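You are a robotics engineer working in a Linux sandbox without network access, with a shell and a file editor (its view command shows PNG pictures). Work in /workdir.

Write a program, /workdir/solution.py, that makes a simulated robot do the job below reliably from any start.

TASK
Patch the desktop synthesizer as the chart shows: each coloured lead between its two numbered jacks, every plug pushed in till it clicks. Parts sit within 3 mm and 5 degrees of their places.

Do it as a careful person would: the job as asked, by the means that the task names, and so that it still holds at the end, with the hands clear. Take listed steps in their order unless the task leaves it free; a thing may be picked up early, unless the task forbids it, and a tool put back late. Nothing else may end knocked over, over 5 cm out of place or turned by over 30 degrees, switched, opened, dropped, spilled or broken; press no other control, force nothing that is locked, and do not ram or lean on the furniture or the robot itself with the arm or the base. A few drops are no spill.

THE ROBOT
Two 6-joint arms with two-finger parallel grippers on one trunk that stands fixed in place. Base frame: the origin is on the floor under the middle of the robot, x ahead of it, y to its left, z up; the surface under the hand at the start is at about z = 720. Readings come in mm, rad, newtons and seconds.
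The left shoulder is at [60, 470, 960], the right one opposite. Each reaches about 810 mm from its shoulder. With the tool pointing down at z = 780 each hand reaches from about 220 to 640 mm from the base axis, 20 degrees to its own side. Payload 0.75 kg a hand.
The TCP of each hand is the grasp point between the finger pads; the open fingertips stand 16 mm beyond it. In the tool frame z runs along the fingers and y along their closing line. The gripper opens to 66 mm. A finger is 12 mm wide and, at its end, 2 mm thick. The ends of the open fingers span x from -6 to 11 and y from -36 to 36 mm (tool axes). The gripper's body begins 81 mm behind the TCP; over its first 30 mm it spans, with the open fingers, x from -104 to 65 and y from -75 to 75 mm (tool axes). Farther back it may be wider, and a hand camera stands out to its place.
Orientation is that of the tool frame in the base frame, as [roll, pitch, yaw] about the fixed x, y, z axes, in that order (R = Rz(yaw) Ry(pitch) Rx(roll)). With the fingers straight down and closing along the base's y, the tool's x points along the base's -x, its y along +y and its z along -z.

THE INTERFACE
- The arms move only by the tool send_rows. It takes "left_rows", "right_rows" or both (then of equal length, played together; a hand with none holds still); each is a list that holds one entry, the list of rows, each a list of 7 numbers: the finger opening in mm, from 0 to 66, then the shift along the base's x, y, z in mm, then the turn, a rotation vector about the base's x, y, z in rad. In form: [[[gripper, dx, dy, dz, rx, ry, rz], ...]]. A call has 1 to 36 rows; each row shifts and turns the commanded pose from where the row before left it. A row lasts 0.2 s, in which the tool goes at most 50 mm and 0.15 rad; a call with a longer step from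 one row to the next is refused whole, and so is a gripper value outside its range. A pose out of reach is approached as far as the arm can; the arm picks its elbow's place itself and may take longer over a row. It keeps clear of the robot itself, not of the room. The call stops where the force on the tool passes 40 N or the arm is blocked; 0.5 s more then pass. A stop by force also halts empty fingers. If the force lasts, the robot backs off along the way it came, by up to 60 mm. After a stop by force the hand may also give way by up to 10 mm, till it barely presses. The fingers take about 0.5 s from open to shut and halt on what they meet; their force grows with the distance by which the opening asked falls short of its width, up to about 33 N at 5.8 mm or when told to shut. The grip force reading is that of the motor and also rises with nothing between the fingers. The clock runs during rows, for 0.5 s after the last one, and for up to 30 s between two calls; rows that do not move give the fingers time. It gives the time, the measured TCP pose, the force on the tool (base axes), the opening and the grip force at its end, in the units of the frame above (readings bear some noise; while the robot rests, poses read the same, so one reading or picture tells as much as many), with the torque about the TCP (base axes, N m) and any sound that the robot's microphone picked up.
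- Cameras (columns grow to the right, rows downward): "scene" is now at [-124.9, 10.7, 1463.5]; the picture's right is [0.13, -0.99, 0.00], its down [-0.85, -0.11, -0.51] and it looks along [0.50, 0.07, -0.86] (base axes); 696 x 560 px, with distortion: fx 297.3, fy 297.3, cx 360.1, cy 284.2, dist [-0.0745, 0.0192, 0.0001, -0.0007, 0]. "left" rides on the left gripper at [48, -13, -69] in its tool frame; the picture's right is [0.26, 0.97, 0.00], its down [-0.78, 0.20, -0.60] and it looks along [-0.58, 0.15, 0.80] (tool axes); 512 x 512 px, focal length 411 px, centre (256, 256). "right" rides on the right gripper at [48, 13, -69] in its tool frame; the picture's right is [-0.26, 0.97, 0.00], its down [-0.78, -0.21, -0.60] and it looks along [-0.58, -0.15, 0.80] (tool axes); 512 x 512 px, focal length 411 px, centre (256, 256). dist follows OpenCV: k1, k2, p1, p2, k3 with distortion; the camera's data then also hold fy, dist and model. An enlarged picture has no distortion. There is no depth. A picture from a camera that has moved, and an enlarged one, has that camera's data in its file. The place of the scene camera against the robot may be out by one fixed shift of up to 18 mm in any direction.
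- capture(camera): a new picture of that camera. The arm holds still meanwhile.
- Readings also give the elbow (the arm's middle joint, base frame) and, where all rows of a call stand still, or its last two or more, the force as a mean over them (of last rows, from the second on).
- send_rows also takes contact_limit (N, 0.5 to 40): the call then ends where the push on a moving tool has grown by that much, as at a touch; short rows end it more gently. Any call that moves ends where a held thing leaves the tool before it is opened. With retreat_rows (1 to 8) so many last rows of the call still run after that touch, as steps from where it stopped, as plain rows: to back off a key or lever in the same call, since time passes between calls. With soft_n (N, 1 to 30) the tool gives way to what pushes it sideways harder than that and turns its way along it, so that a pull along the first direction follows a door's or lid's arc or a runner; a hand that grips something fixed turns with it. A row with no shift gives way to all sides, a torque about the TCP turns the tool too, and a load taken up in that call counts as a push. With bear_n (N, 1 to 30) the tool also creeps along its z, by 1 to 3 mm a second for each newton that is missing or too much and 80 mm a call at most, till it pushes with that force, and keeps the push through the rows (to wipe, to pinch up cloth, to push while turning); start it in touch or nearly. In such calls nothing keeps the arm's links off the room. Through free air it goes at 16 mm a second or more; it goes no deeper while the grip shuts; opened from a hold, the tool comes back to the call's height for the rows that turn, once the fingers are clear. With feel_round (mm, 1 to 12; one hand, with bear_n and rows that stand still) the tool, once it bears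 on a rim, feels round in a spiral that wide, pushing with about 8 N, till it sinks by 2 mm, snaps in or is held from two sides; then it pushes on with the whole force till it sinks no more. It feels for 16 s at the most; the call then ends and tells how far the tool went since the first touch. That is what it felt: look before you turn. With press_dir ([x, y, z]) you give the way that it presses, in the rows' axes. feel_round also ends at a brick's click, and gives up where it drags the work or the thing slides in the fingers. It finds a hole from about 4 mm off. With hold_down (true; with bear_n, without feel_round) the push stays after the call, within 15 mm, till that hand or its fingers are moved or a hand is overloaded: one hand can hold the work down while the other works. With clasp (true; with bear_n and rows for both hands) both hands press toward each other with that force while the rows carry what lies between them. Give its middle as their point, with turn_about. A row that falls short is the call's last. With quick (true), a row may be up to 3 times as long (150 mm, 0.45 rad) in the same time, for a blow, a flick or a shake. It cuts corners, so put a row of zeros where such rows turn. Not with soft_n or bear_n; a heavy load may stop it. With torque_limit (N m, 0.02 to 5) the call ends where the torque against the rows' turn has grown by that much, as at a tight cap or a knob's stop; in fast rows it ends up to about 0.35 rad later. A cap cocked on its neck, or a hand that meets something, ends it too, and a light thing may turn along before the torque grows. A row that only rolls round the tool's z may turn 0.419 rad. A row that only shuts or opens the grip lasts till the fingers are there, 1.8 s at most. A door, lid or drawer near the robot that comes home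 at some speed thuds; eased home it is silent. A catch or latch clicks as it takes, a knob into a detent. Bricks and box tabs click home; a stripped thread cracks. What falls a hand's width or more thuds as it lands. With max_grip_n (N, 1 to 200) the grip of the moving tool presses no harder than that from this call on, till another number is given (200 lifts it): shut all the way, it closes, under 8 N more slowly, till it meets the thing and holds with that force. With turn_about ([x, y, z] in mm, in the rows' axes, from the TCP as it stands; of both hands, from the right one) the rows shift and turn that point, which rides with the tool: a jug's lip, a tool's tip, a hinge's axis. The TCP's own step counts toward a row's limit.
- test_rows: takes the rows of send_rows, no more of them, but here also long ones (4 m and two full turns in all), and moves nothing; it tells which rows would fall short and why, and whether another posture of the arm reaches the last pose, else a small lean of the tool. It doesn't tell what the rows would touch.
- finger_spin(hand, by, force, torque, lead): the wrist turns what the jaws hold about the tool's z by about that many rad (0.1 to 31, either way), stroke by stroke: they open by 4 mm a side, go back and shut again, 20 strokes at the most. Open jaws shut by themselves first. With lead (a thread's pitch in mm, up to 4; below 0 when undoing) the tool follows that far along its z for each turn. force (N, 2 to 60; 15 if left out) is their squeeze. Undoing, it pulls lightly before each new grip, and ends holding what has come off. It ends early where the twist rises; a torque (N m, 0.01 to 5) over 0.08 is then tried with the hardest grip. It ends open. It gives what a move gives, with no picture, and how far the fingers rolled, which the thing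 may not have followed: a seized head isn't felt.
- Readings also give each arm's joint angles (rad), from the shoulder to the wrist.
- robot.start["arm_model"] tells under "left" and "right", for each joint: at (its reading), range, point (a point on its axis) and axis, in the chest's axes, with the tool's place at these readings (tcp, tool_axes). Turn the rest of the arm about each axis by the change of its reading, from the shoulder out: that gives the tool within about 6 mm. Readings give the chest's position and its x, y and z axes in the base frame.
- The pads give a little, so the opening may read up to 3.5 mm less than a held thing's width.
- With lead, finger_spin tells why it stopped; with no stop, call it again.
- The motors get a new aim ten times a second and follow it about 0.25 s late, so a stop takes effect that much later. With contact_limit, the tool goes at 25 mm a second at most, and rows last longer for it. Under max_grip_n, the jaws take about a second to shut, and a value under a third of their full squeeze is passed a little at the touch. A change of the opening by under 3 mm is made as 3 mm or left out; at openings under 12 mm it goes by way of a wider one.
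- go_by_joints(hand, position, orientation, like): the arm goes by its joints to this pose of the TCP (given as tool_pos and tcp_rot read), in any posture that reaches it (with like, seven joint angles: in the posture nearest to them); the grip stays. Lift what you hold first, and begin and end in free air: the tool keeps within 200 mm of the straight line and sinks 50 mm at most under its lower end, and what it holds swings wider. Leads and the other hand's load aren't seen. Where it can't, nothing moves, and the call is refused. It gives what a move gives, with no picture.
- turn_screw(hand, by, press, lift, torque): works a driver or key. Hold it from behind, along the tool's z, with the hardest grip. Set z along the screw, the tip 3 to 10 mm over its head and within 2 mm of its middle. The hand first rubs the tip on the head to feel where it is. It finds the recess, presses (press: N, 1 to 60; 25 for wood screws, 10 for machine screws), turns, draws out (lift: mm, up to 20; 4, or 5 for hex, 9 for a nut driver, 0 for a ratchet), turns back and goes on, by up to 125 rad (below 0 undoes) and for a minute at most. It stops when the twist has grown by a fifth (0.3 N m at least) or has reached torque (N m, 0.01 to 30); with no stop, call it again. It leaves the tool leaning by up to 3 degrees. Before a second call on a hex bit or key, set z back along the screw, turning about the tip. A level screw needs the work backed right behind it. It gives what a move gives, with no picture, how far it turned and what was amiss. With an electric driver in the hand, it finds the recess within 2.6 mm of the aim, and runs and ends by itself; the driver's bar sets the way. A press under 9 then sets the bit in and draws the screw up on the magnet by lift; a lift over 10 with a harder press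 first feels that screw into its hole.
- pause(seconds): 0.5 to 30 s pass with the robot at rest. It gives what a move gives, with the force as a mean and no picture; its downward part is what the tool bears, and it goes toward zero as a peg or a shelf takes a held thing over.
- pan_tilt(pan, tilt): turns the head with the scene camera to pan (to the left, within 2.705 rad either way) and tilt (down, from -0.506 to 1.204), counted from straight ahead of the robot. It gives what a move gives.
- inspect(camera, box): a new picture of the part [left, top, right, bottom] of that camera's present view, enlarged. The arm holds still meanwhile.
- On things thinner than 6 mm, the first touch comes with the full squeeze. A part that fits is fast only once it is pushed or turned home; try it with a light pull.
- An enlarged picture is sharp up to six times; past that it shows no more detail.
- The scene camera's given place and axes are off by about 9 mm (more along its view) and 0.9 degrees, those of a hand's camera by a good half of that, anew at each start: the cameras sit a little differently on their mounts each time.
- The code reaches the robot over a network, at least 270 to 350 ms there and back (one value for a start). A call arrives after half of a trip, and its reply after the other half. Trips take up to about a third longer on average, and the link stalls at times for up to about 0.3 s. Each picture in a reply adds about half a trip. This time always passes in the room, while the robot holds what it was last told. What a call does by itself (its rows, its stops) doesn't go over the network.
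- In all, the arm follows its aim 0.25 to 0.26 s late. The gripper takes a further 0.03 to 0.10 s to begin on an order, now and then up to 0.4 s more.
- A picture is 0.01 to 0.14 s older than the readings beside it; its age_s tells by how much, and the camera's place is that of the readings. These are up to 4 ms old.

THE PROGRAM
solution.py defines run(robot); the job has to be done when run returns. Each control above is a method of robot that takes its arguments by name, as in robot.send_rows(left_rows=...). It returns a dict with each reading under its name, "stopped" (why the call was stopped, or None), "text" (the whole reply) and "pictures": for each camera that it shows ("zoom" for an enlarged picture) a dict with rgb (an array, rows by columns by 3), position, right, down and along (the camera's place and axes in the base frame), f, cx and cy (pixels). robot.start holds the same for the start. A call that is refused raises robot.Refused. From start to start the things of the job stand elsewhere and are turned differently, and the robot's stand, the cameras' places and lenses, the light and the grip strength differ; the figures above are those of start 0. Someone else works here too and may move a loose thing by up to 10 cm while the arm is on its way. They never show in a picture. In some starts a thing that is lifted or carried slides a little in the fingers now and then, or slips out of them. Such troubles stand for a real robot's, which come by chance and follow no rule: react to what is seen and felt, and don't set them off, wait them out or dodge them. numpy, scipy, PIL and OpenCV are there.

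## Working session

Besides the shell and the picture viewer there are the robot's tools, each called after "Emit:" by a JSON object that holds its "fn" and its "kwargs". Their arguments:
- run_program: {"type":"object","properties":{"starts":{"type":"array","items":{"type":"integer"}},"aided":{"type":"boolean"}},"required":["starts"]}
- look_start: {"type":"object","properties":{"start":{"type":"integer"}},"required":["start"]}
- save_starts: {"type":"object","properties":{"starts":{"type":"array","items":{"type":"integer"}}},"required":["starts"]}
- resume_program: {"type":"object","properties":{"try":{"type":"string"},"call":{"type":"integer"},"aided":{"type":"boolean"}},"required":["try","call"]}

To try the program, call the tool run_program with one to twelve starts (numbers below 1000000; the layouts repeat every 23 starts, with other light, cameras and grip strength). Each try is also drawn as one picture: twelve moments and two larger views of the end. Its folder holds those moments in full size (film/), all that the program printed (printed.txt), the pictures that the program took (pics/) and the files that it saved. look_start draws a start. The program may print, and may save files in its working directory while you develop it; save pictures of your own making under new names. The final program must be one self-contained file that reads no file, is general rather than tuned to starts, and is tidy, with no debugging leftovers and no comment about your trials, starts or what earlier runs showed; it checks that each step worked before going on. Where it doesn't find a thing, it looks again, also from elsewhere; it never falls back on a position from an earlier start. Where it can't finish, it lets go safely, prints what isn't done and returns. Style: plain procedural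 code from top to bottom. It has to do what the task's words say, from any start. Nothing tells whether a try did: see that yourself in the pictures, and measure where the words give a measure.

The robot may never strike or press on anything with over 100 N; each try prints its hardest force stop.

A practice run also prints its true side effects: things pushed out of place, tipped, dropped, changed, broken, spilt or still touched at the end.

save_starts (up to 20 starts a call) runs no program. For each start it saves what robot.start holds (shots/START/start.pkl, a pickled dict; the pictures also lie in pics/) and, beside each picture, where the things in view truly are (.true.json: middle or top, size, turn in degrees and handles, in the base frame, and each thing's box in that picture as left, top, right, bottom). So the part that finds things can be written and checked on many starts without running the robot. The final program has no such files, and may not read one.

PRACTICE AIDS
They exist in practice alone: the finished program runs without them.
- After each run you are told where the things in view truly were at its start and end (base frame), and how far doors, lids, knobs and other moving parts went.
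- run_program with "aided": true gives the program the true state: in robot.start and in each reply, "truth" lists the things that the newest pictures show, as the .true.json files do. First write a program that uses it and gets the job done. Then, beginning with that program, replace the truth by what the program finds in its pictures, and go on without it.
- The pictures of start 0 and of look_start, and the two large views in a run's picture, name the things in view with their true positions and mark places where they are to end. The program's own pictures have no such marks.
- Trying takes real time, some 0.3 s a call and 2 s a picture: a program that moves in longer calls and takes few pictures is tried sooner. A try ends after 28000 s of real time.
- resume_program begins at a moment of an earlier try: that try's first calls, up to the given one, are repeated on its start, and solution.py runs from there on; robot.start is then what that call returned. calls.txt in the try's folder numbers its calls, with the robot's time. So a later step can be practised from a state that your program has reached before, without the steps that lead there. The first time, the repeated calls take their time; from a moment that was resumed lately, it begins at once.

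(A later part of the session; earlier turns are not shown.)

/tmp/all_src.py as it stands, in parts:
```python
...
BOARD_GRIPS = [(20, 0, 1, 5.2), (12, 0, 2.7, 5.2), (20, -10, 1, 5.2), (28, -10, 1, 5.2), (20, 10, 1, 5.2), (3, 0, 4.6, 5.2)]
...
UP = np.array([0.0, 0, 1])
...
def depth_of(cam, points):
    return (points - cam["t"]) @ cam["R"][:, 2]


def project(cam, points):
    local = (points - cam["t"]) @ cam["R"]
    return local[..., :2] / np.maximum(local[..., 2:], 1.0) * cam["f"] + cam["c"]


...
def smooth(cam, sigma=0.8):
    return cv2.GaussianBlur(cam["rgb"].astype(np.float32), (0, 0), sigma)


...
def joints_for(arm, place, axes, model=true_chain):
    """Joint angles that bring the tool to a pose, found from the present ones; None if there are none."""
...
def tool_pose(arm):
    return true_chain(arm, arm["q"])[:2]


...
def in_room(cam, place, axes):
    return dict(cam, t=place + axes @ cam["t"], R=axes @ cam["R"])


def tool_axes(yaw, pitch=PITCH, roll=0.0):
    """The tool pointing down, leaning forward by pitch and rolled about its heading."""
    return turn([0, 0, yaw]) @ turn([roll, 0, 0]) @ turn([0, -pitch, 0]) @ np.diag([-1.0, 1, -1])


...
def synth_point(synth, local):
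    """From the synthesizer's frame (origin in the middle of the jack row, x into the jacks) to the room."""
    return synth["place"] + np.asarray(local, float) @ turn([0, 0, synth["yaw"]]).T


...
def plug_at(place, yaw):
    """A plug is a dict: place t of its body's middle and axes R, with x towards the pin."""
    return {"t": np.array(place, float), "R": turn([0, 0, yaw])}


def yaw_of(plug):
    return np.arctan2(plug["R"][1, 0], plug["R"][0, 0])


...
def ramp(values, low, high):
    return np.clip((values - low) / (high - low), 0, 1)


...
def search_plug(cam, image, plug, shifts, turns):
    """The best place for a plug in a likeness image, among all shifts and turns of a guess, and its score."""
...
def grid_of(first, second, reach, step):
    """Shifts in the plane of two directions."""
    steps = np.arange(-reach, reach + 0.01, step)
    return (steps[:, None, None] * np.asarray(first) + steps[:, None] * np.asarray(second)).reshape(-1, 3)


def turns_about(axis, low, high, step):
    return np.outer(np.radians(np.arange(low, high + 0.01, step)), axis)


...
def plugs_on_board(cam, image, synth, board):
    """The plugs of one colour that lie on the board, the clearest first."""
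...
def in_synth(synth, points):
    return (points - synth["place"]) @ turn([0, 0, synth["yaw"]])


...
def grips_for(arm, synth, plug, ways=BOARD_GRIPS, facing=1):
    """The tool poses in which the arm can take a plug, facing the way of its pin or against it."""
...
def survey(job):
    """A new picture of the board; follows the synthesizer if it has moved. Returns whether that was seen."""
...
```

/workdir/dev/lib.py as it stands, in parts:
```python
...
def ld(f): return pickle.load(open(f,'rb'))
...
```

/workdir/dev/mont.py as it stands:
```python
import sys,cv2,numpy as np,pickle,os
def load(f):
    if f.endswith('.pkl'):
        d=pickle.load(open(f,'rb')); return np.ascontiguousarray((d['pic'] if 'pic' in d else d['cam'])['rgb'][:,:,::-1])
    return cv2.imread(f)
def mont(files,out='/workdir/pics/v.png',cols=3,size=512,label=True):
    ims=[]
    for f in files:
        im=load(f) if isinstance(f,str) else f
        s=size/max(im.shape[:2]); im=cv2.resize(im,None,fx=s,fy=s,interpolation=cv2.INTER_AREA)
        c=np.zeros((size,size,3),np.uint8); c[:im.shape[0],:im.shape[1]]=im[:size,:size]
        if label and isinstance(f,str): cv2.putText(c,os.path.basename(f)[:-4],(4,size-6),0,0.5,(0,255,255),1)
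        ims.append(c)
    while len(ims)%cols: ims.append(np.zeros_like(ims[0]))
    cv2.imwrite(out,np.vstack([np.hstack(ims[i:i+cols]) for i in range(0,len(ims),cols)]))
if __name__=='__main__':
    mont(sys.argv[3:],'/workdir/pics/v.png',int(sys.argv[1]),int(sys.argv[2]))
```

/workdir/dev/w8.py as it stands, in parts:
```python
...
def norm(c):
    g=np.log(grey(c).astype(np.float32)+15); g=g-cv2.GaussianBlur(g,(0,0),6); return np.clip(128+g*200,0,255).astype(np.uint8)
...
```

View /workdir/pics/v.png

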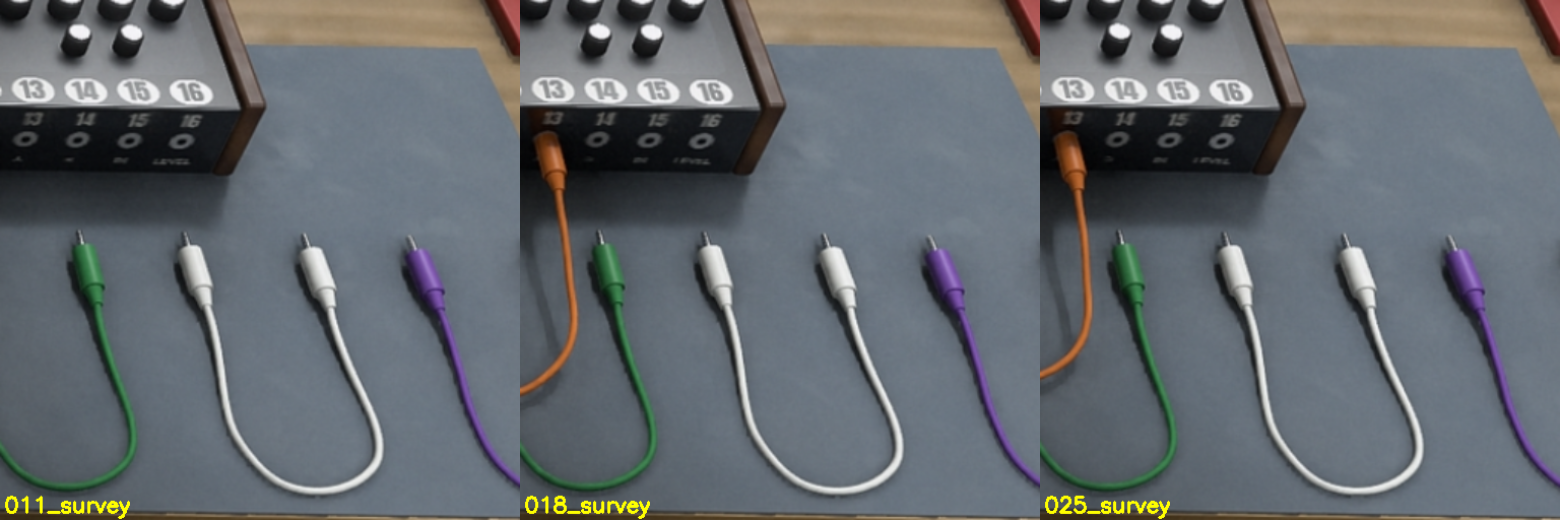

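```bash
cd /workdir && cat > dev/x1.py <<'EOF'
exec(open('/workdir/dev/lib.py').read())
old=likeness
def new(cam, colour, distance):
    hue, saturation, value = cv2.split(cv2.cvtColor(smooth(cam) / 255, cv2.COLOR_RGB2HSV))
    shrink = distance / cam["f"] / 2
    small = cv2.resize((value * 255).astype(np.uint8), None, fx=shrink, fy=shrink, interpolation=cv2.INTER_AREA)
    ground, peak = (cv2.resize(level, value.shape[::-1]) / np.float32(255) for level in (cv2.medianBlur(small, 25), cv2.dilate(small, np.ones((9, 9)))))
    return ramp(value / np.maximum(ground, 0.2), 1.2, 1.45) * ramp(saturation, 0.32, 0.22) * ramp((value-ground)/np.maximum(peak-ground,0.01),0.3,0.6)
ims=[]
for r in sorted(glob.glob('runs/03[0-4]_start*'))+sorted(glob.glob('runs/02[5-9]_start*')):
    fs=sorted(glob.glob(r+'/*survey.pkl'))
    if not fs: continue
    j=ld(fs[0])['job']; cam=j['cam']; s=j['synth']; line=r[5:]
    for fn in (old,new):
        im=fn(cam,'white',depth_of(cam,s['place']))
        P=sorted(plugs_on_board(cam,im,s,s),key=lambda p:-p['t'][1])
        line+=' | '+' '.join('%.0f,%.0f y%d %.2f;'%(*in_synth(s,p['t'])[:2],np.degrees(yaw_of(p)-s['yaw']),p['score']) for p in P).ljust(48)
        if '243' in r or '230' in r:
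            c=project(cam,synth_point(s,[-70,-240,-15])).astype(int); ims.append(cv2.cvtColor((im[c[1]-100:c[1]+100,c[0]-100:c[0]+100]*255).astype(np.uint8),cv2.COLOR_GRAY2BGR))
    print(line)
mont(ims,cols=4,size=400)
EOF
python3 dev/x1.py
```

```text
030_start207 | -70,-209 y0 0.81; -70,-273 y0 0.81;              | -62,-210 y-5 0.67; -68,-273 y-2 0.66;           
030_start208 | -69,-208 y0 0.93; -69,-272 y-1 0.90;             | -70,-210 y0 0.78; -70,-273 y0 0.74;             
030_start209 | -69,-210 y0 0.86; -66,-274 y0 0.73;              | -70,-210 y0 0.67;                               
030_start216 | -70,-209 y0 0.93; -70,-272 y0 0.90;              | -71,-209 y0 0.84; -66,-272 y0 0.76;             
030_start220 | -64,-210 y-1 0.68;                               | -88,-206 y170 0.61;                             
030_start221 | -64,-210 y-1 0.77; -64,-274 y0 0.77;             | -70,-209 y0 0.71; -66,-274 y-2 0.64;            
030_start223 | -69,-209 y0 0.92; -69,-272 y0 0.85;              | -67,-210 y-4 0.72; -68,-274 y-5 0.66;           
030_start227 | -70,-208 y0 0.88; -67,-274 y-4 0.78;             | -64,-210 y-4 0.71; -65,-274 y-4 0.64;           
031_start209 | -68,-210 y0 0.85; -64,-274 y0 0.74;              | -70,-210 y0 0.67;                               
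031_start216 | -70,-209 y0 0.92; -70,-272 y0 0.89;              | -68,-209 y0 0.79; -70,-272 y0 0.77;             
031_start220 | -64,-210 y-3 0.68;                               | -87,-206 y170 0.61;                             
031_start227 | -69,-209 y0 0.87; -65,-274 y-2 0.77;             | -63,-210 y-4 0.69; -64,-274 y-4 0.64;           
032_start209 | -69,-210 y0 0.85; -65,-274 y0 0.74;              | -70,-210 y0 0.67;                               
032_start216 | -70,-209 y0 0.92; -70,-272 y0 0.88;              | -68,-209 y0 0.79; -70,-272 y0 0.77;             
032_start227 | -69,-209 y0 0.87; -65,-274 y-1 0.77;             | -62,-210 y-4 0.69; -62,-274 y-4 0.65;           
033_start209 | -68,-210 y0 0.84; -63,-274 y0 0.75;              | -70,-210 y0 0.68;                               
033_start214 | -70,-210 y0 0.74; -69,-274 y-4 0.62;             |                                                 
033_start216 | -71,-209 y0 0.93; -70,-272 y0 0.87;              | -71,-209 y0 0.84; -69,-272 y0 0.73;             
033_start227 | -70,-208 y0 0.88; -67,-274 y-4 0.79;             | -64,-210 y-4 0.71; -65,-274 y-4 0.64;           
034_start230 | -69,-209 y0 0.85; -70,-273 y0 0.84;              | -69,-209 y0 0.75; -64,-274 y0 0.74;             
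034_start231 | -70,-209 y0 0.92; -70,-272 y0 0.93;              | -69,-209 y0 0.82; -70,-272 y0 0.80;             
034_start233 | -69,-210 y0 0.86; -65,-274 y-1 0.81;             | -69,-210 y0 0.71; -66,-274 y-1 0.64;            
034_start237 | 95,266 y-97 0.68; -68,-210 y-4 0.75; 51,-260 y-74 0.62; -69,-274 y-4 0.70; | 95,267 y-98 0.64; -68,-209 y0 0.62; -68,-274 y-4 0.63;
034_start239 | -66,-210 y0 0.84; -63,-274 y0 0.84;              | -63,-210 y0 0.70; -63,-274 y0 0.67;             
034_start243 | -69,-210 y0 0.73;                                | -83,-209 y174 0.60;                             
025_start101 | -67,-210 y0 0.81; -63,-274 y0 0.82;              | -67,-210 y0 0.71; -66,-274 y-2 0.68;            
025_start102 | -70,-210 y0 0.86; -69,-274 y0 0.72;              | -70,-210 y0 0.68; 58,-256 y-50 0.60;            
028_start1 | -70,-208 y0 0.89; -70,-272 y0 0.86;              | -68,-209 y0 0.77; -64,-273 y-1 0.71;            
028_start101 | -69,-209 y0 0.84; -64,-274 y0 0.79;              | -66,-210 y-1 0.70; -65,-274 y-1 0.67;           
028_start102 | -70,-210 y0 0.86; -69,-274 y0 0.72;              | -70,-210 y0 0.68; 58,-256 y-50 0.60;            
028_start13 | -69,-210 y0 0.70;                                | -70,-210 y0 0.62;                               
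028_start14 | -69,-209 y0 0.87; -70,-272 y0 0.82;              | -70,-209 y0 0.70; -64,-274 y-5 0.67;            
028_start20 | -70,-209 y0 0.92; 58,-257 y-73 0.60; -69,-273 y0 0.87; | -69,-209 y0 0.76; -67,-274 y-5 0.63;            
029_start1 | -70,-208 y0 0.91; -70,-272 y0 0.86;              | -66,-209 y-1 0.73; -65,-273 y-3 0.71;           
029_start101 | -69,-209 y0 0.85; -64,-274 y0 0.82;              | -64,-210 y0 0.70; -68,-274 y-5 0.66;            
029_start13 | -70,-210 y0 0.71;                                | -70,-210 y0 0.62;                               
029_start20 | -70,-209 y0 0.92; 58,-252 y-75 0.61; -69,-273 y0 0.86; | -69,-209 y-2 0.74; -67,-274 y-5 0.65;           
```

View /workdir/pics/v.png

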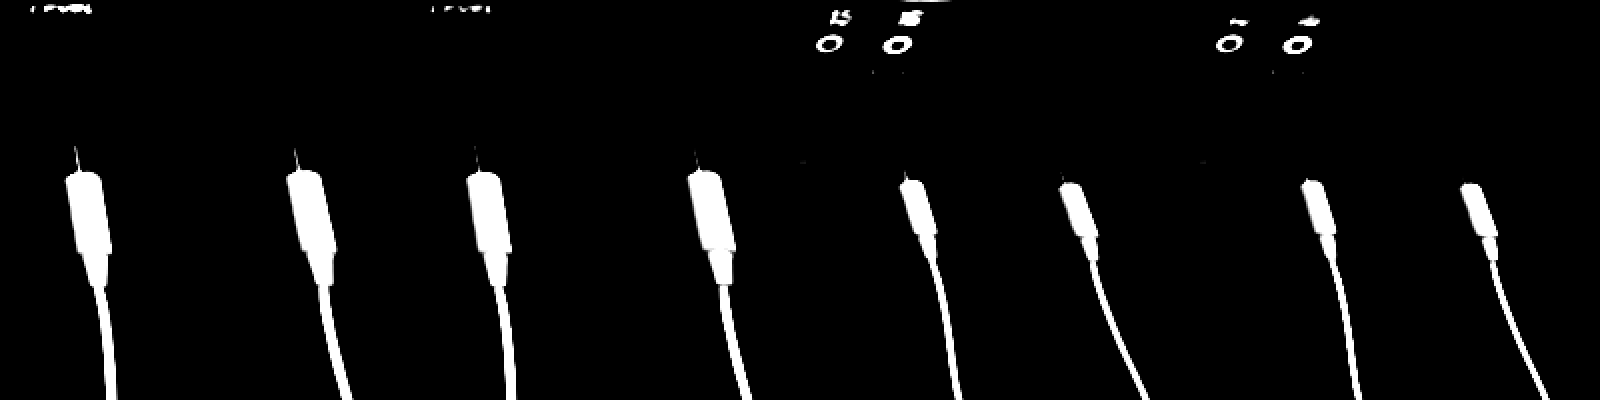

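```bash
cd /workdir && cat > dev/x1.py <<'EOF'
exec(open('/workdir/dev/lib.py').read())
old=likeness
def mk(sig,lo,hi):
    def new(cam, colour, distance):
        return ramp(cv2.GaussianBlur(old(cam,colour,distance),(0,0),sig*cam['f']/distance),lo,hi)
    return new
fns=[old,mk(0.8,0.1,0.4),mk(1.2,0.1,0.4),mk(1.2,0.2,0.5)]
S=[]
for r in sorted(glob.glob('runs/03[034]_start*'))+sorted(glob.glob('runs/02[58]_start*')):
    fs=sorted(glob.glob(r+'/*survey.pkl'))
    if not fs: continue
    j=ld(fs[0])['job']; cam=j['cam']; s=j['synth']; line=r[5:].ljust(13)
    for fn in fns:
        im=fn(cam,'white',depth_of(cam,s['place']))
        P=sorted(plugs_on_board(cam,im,s,s),key=lambda p:-p['t'][1])
        line+=' | '+' '.join('%.0f,%.0f %.2f;'%(*in_synth(s,p['t'])[:2],p['score']) for p in P).ljust(30)
    print(line)
# hand pictures
for r in sorted(glob.glob('runs/034_start*')):
    for f in sorted(glob.glob(r+'/*see*white.pkl'))[:4]:
        d=ld(f); cam=in_room(d['cam'],*tool_pose(d['arm'])); plug=d['plug']; reach=d['reach']; line=f[5:]
        for fn in fns:
            found,score=search_plug(cam, fn(cam,'white',depth_of(cam,plug['t'])), plug, grid_of([1, 0, 0], [0, 1, 0], reach, reach / 14),turns_about(UP, -2 * reach, 2 * reach, reach / 4))
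            line+=' | %.2f %.1f'%(score,np.linalg.norm((project(cam,found['t'])-project(cam,d['result']['t'])))*depth_of(cam,plug['t'])/cam['f'])
        print(line)
EOF
python3 dev/x1.py
```

```text
030_start207  | -70,-209 0.81; -70,-273 0.81;  | -69,-208 0.93; -70,-273 0.92;  | -69,-208 0.95; -69,-272 0.93;  | -69,-210 0.91; -70,-273 0.91; 
030_start208  | -69,-208 0.93; -69,-272 0.90;  | -69,-208 0.98; -68,-272 0.97;  | -69,-208 0.99; -69,-272 0.99;  | -69,-208 0.98; -69,-272 0.95; 
030_start209  | -69,-210 0.86; -66,-274 0.73;  | -69,-210 0.93; -69,-274 0.87;  | -68,-210 0.94; -69,-274 0.91;  | -69,-210 0.91; -67,-274 0.84; 
030_start216  | -70,-209 0.93; -70,-272 0.90;  | -69,-208 1.00; -69,-272 0.96;  | -69,-208 1.00; -69,-272 0.98;  | -69,-208 0.98; -70,-272 0.94; 
030_start220  | -64,-210 0.68;                 | -64,-210 0.81; -67,-274 0.76;  | -68,-210 0.84; -67,-274 0.80;  | -68,-210 0.80; -68,-274 0.73; 
030_start221  | -64,-210 0.77; -64,-274 0.77;  | -69,-209 0.88; -63,-274 0.84;  | -69,-209 0.90; -68,-273 0.87;  | -69,-209 0.85; -64,-274 0.83; 
030_start223  | -69,-209 0.92; -69,-272 0.85;  | -69,-210 0.98; -69,-272 0.92;  | -68,-210 0.97; -69,-274 0.96;  | -69,-210 0.96; -70,-272 0.91; 
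030_start227  | -70,-208 0.88; -67,-274 0.78;  | -69,-210 0.93; -70,-272 0.90;  | -68,-210 0.94; -70,-272 0.91;  | -69,-209 0.91; -70,-272 0.88; 
033_start209  | -68,-210 0.84; -63,-274 0.75;  | -68,-210 0.92; -66,-274 0.86;  | -68,-210 0.94; -69,-274 0.89;  | -68,-210 0.89; -63,-274 0.85; 
033_start214  | -70,-210 0.74; -69,-274 0.62;  | 95,264 0.72; -69,-210 0.87; -69,-274 0.83; | 95,265 0.75; -68,-210 0.90; -68,-274 0.86; | 94,265 0.68; -69,-210 0.84; -69,-274 0.79;
033_start216  | -71,-209 0.93; -70,-272 0.87;  | -69,-208 0.99; -69,-272 0.94;  | -69,-208 1.00; -69,-272 0.97;  | -69,-208 0.98; -70,-272 0.93; 
033_start227  | -70,-208 0.88; -67,-274 0.79;  | -69,-210 0.93; -70,-272 0.90;  | -68,-210 0.95; -69,-273 0.92;  | -70,-209 0.92; -70,-272 0.88; 
034_start230  | -69,-209 0.85; -70,-273 0.84;  | -69,-209 0.93; -69,-273 0.93;  | -69,-209 0.94; -69,-274 0.94;  | -69,-209 0.92; -70,-273 0.92; 
034_start231  | -70,-209 0.92; -70,-272 0.93;  | -69,-208 0.97; -69,-272 0.98;  | -68,-208 0.98; -69,-272 0.99;  | -69,-209 0.96; -69,-272 0.97; 
034_start233  | -69,-210 0.86; -65,-274 0.81;  | -68,-210 0.97; -68,-274 0.92;  | -68,-210 0.98; -68,-274 0.95;  | -68,-210 0.94; -69,-274 0.89; 
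034_start237  | 95,266 0.68; -68,-210 0.75; 51,-260 0.62; -69,-274 0.70; | 97,266 0.78; -69,-209 0.90; -71,-273 0.87; | 97,266 0.79; -70,-209 0.93; -69,-273 0.88; | 97,266 0.77; -70,-209 0.86; -71,-273 0.83;
034_start239  | -66,-210 0.84; -63,-274 0.84;  | -69,-209 0.92; -69,-274 0.91;  | -68,-210 0.95; -68,-274 0.93;  | -69,-209 0.90; -67,-274 0.86; 
034_start243  | -69,-210 0.73;                 | -68,-210 0.85; -69,-274 0.76;  | -68,-210 0.88; -69,-274 0.82;  | -69,-210 0.83; -69,-274 0.72; 
025_start101  | -67,-210 0.81; -63,-274 0.82;  | -68,-210 0.94; -69,-273 0.91;  | -68,-210 0.96; -68,-274 0.93;  | -69,-210 0.91; -69,-273 0.89; 
025_start102  | -70,-210 0.86; -69,-274 0.72;  | -68,-210 0.89; -69,-274 0.89;  | -68,-210 0.91; -69,-274 0.91;  | -66,-210 0.87; -69,-274 0.85; 
028_start1    | -70,-208 0.89; -70,-272 0.86;  | -69,-209 0.97; -69,-272 0.92;  | -69,-208 0.95; -69,-272 0.94;  | -69,-209 0.94; -70,-272 0.92; 
028_start101  | -69,-209 0.84; -64,-274 0.79;  | -69,-209 0.92; -70,-273 0.91;  | -68,-210 0.94; -68,-274 0.93;  | -70,-208 0.91; -69,-273 0.88; 
028_start102  | -70,-210 0.86; -69,-274 0.72;  | -68,-210 0.89; -69,-274 0.89;  | -68,-210 0.91; -69,-274 0.91;  | -66,-210 0.87; -69,-274 0.85; 
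028_start13   | -69,-210 0.70;                 | -68,-210 0.87; -69,-274 0.76;  | -68,-210 0.89; -69,-274 0.81;  | -69,-210 0.82; -69,-274 0.71; 
028_start14   | -69,-209 0.87; -70,-272 0.82;  | -69,-208 0.93; -69,-272 0.93;  | -68,-209 0.94; -69,-272 0.92;  | -69,-208 0.92; -69,-273 0.91; 
028_start20   | -70,-209 0.92; 58,-257 0.60; -69,-273 0.87; | -70,-208 0.93; -70,-272 0.93;  | -69,-209 0.95; -70,-272 0.93;  | -70,-208 0.93; -70,-273 0.92; 
034_start230/073_see13_white.pkl | 0.90 2.1 | 0.99 2.0 | 1.00 2.0 | 0.96 1.9
034_start230/074_see5_white.pkl | 0.90 1.3 | 0.90 2.2 | 0.86 2.5 | 0.92 2.4
034_start230/080_see13_white.pkl | 0.92 0.2 | 0.98 1.9 | 0.98 2.1 | 0.93 1.6
034_start230/081_see5_white.pkl | 0.93 1.4 | 0.93 1.7 | 0.94 2.7 | 0.93 1.5
034_start231/068_see13_white.pkl | 0.98 1.9 | 1.00 1.9 | 1.00 2.2 | 1.00 1.7
034_start231/069_see5_white.pkl | 1.00 2.2 | 1.00 2.3 | 1.00 2.7 | 1.00 2.2
034_start231/075_see13_white.pkl | 0.99 2.0 | 1.00 1.6 | 1.00 2.1 | 1.00 1.6
034_start231/076_see5_white.pkl | 1.00 1.9 | 1.00 2.1 | 1.00 2.4 | 1.00 2.0
034_start233/068_see13_white.pkl | 0.98 1.5 | 1.00 1.7 | 1.00 1.9 | 1.00 1.5
034_start233/069_see5_white.pkl | 0.97 2.7 | 1.00 2.8 | 1.00 2.9 | 0.98 2.6
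034_start233/075_see13_white.pkl | 0.92 0.9 | 0.99 2.1 | 0.99 2.1 | 0.96 2.0
034_start233/076_see5_white.pkl | 0.84 1.7 | 0.92 3.0 | 0.95 3.0 | 0.88 2.3
034_start237/068_see13_white.pkl | 0.95 1.8 | 1.00 1.9 | 1.00 1.9 | 1.00 1.7
034_start237/069_see5_white.pkl | 0.81 1.1 | 0.68 1.8 | 0.62 1.2 | 0.66 1.4
034_start237/075_see13_white.pkl | 0.93 0.7 | 0.97 2.3 | 0.99 2.3 | 0.94 1.8
034_start237/076_see5_white.pkl | 0.89 1.3 | 0.92 1.7 | 0.92 2.9 | 0.90 1.6
034_start239/112_see13_white.pkl | 0.93 1.1 | 0.99 2.1 | 1.00 2.1 | 0.98 2.1
034_start239/113_see5_white.pkl | 0.88 1.5 | 0.68 0.9 | 0.65 1.7 | 0.68 0.6
034_start239/119_see13_white.pkl | 0.93 1.1 | 0.98 2.3 | 0.99 2.3 | 0.94 2.1
034_start239/120_see5_white.pkl | 0.91 1.2 | 0.95 3.1 | 0.97 3.0 | 0.93 1.7
034_start243/026_see13_white.pkl | 0.91 1.5 | 0.98 1.9 | 0.98 2.2 | 0.94 1.8
034_start243/027_see5_white.pkl | 0.67 3.3 | 0.53 3.4 | 0.49 1.9 | 0.51 3.7
034_start243/033_see13_white.pkl | 0.89 1.1 | 0.94 1.8 | 0.98 2.2 | 0.93 1.6
034_start243/034_see5_white.pkl | 0.86 1.3 | 0.91 1.6 | 0.90 2.4 | 0.88 1.8
```

```bash
cd /workdir && cat > /tmp/a2.py <<'EOF'
exec(open('/workdir/dev/lib.py').read())
arms={}
for f in sorted(glob.glob('runs/034_start230/*see13*.pkl')):
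    d=ld(f); arms.setdefault(d['arm']['hand'],d['arm'])
for a in arms.values():
    a['errors']=np.zeros(19); a['q']=np.array([0.1,0.1,1.6,0,1.4,0.1]); a['q']=joints_for(a,np.array([300.0,430*a['side'],1030]),tool_axes(0,0)); print(a['q'])
for x0,y0 in [(354,30),(354,-70),(354,-170),(404,30),(404,-120),(454,-170)]:
    s={'place':np.array([x0+71,y0,778.]),'yaw':0.}
    for y,yaw in [(328,0),(370,45),(360,80),(-328,0),(-340,-80),(-380,-50),(-208,0),(-267,-40)]:
        a=arms['left' if y>0 else 'right']; plug=plug_at(synth_point(s,[-71,y,-24]),np.radians(yaw)); line='%d,%d y%d/%d: '%(x0,y0,y,yaw); bad=False
        for w in BOARD_GRIPS:
            g=grips_for(a,s,plug,[w])
            q=joints_for(a,*g[0]) if g else None
            line+=' %s(%s)'%(w[:2],'-' if q is None else '%.1f %.2f'%(q[3],q[4])); bad|=q is None or abs(q[3])>1.3
        if bad: print(line.replace(', ',','))
EOF
python3 /tmp/a2.py
```

```text
[ 0.16 -0.38  2.05  0.    1.47  0.16]
[ 0.17 -0.38  2.05  0.    1.47  0.16]
354,30 y328/0:  (20,0)(-) (12,0)(-0.3 0.28) (20,-10)(-) (28,-10)(0.1 -0.28) (20,10)(-1.1 0.38) (3,0)(-0.0 0.47)
354,30 y370/45:  (20,0)(-0.8 0.45) (12,0)(-0.5 0.43) (20,-10)(-1.4 0.27) (28,-10)(-1.6 0.43) (20,10)(-0.7 0.66) (3,0)(-0.1 0.48)
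354,30 y-328/0:  (20,0)(-0.9 0.26) (12,0)(-0.3 0.36) (20,-10)(-) (28,-10)(-) (20,10)(-0.9 0.49) (3,0)(-0.1 0.53)
354,30 y-208/0:  (20,0)(-0.6 0.48) (12,0)(-0.3 0.56) (20,-10)(-0.7 0.25) (28,-10)(-1.4 0.29) (20,10)(-0.6 0.71) (3,0)(-0.1 0.70)
354,-70 y328/0:  (20,0)(-0.8 0.33) (12,0)(-0.3 0.42) (20,-10)(-) (28,-10)(-2.1 0.24) (20,10)(-0.8 0.56) (3,0)(-0.1 0.58)
354,-70 y-328/0:  (20,0)(-) (12,0)(-0.3 0.23) (20,-10)(-) (28,-10)(-0.2 -0.31) (20,10)(-1.2 0.32) (3,0)(-0.0 0.45)
354,-70 y-380/-50:  (20,0)(-0.9 0.41) (12,0)(-0.5 0.39) (20,-10)(-1.5 0.23) (28,-10)(-) (20,10)(-0.7 0.62) (3,0)(-0.1 0.46)
354,-70 y-208/0:  (20,0)(-0.9 0.30) (12,0)(-0.3 0.39) (20,-10)(-) (28,-10)(-) (20,10)(-0.8 0.52) (3,0)(-0.1 0.55)
354,-70 y-267/-40:  (20,0)(-0.7 0.51) (12,0)(-0.4 0.49) (20,-10)(-1.1 0.32) (28,-10)(-1.4 0.47) (20,10)(-0.6 0.73) (3,0)(-0.1 0.53)
354,-170 y-328/0:  (20,0)(-) (12,0)(0.1 0.20) (20,-10)(1.4 0.25) (28,-10)(2.2 0.36) (20,10)(-) (3,0)(0.0 0.43)
354,-170 y-380/-50:  (20,0)(-1.1 0.27) (12,0)(-0.4 0.31) (20,-10)(-) (28,-10)(-) (20,10)(-0.9 0.49) (3,0)(-0.1 0.46)
354,-170 y-208/0:  (20,0)(-) (12,0)(-0.3 0.25) (20,-10)(-) (28,-10)(-0.0 -0.29) (20,10)(-1.1 0.35) (3,0)(-0.0 0.46)
354,-170 y-267/-40:  (20,0)(-1.0 0.35) (12,0)(-0.5 0.36) (20,-10)(-) (28,-10)(-) (20,10)(-0.8 0.56) (3,0)(-0.1 0.46)
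404,30 y328/0:  (20,0)(-) (12,0)(-0.2 0.36) (20,-10)(-) (28,-10)(-) (20,10)(-0.9 0.40) (3,0)(-0.0 0.56)
404,30 y370/45:  (20,0)(-0.7 0.49) (12,0)(-0.4 0.50) (20,-10)(-1.1 0.28) (28,-10)(-1.5 0.40) (20,10)(-0.6 0.71) (3,0)(-0.1 0.58)
404,30 y-328/0:  (20,0)(-0.7 0.29) (12,0)(-0.3 0.43) (20,-10)(-) (28,-10)(-) (20,10)(-0.8 0.50) (3,0)(-0.0 0.62)
404,-120 y328/0:  (20,0)(-0.6 0.45) (12,0)(-0.3 0.57) (20,-10)(-0.4 0.23) (28,-10)(-1.4 0.21) (20,10)(-0.6 0.67) (3,0)(-0.0 0.73)
404,-120 y-328/0:  (20,0)(-) (12,0)(-0.1 0.30) (20,-10)(-) (28,-10)(2.3 0.24) (20,10)(-1.1 0.26) (3,0)(-0.0 0.53)
404,-120 y-380/-50:  (20,0)(-0.8 0.39) (12,0)(-0.4 0.43) (20,-10)(-) (28,-10)(-1.8 0.32) (20,10)(-0.7 0.61) (3,0)(-0.1 0.55)
404,-120 y-208/0:  (20,0)(-0.7 0.24) (12,0)(-0.2 0.39) (20,-10)(-) (28,-10)(-) (20,10)(-0.8 0.45) (3,0)(-0.0 0.59)
404,-120 y-267/-40:  (20,0)(-0.7 0.47) (12,0)(-0.4 0.49) (20,-10)(-1.1 0.25) (28,-10)(-1.5 0.38) (20,10)(-0.6 0.69) (3,0)(-0.1 0.58)
454,-170 y-328/0:  (20,0)(-) (12,0)(0.0 0.40) (20,-10)(0.8 0.31) (28,-10)(1.6 0.25) (20,10)(-0.8 0.24) (3,0)(0.0 0.63)
454,-170 y-380/-50:  (20,0)(-0.7 0.41) (12,0)(-0.3 0.51) (20,-10)(-) (28,-10)(-1.6 0.23) (20,10)(-0.7 0.64) (3,0)(-0.1 0.66)
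454,-170 y-208/0:  (20,0)(-0.4 0.24) (12,0)(-0.1 0.43) (20,-10)(-) (28,-10)(-) (20,10)(-0.8 0.41) (3,0)(-0.0 0.65)
454,-170 y-267/-40:  (20,0)(-0.7 0.46) (12,0)(-0.3 0.52) (20,-10)(-0.8 0.22) (28,-10)(-1.5 0.29) (20,10)(-0.6 0.68) (3,0)(-0.1 0.66)
```

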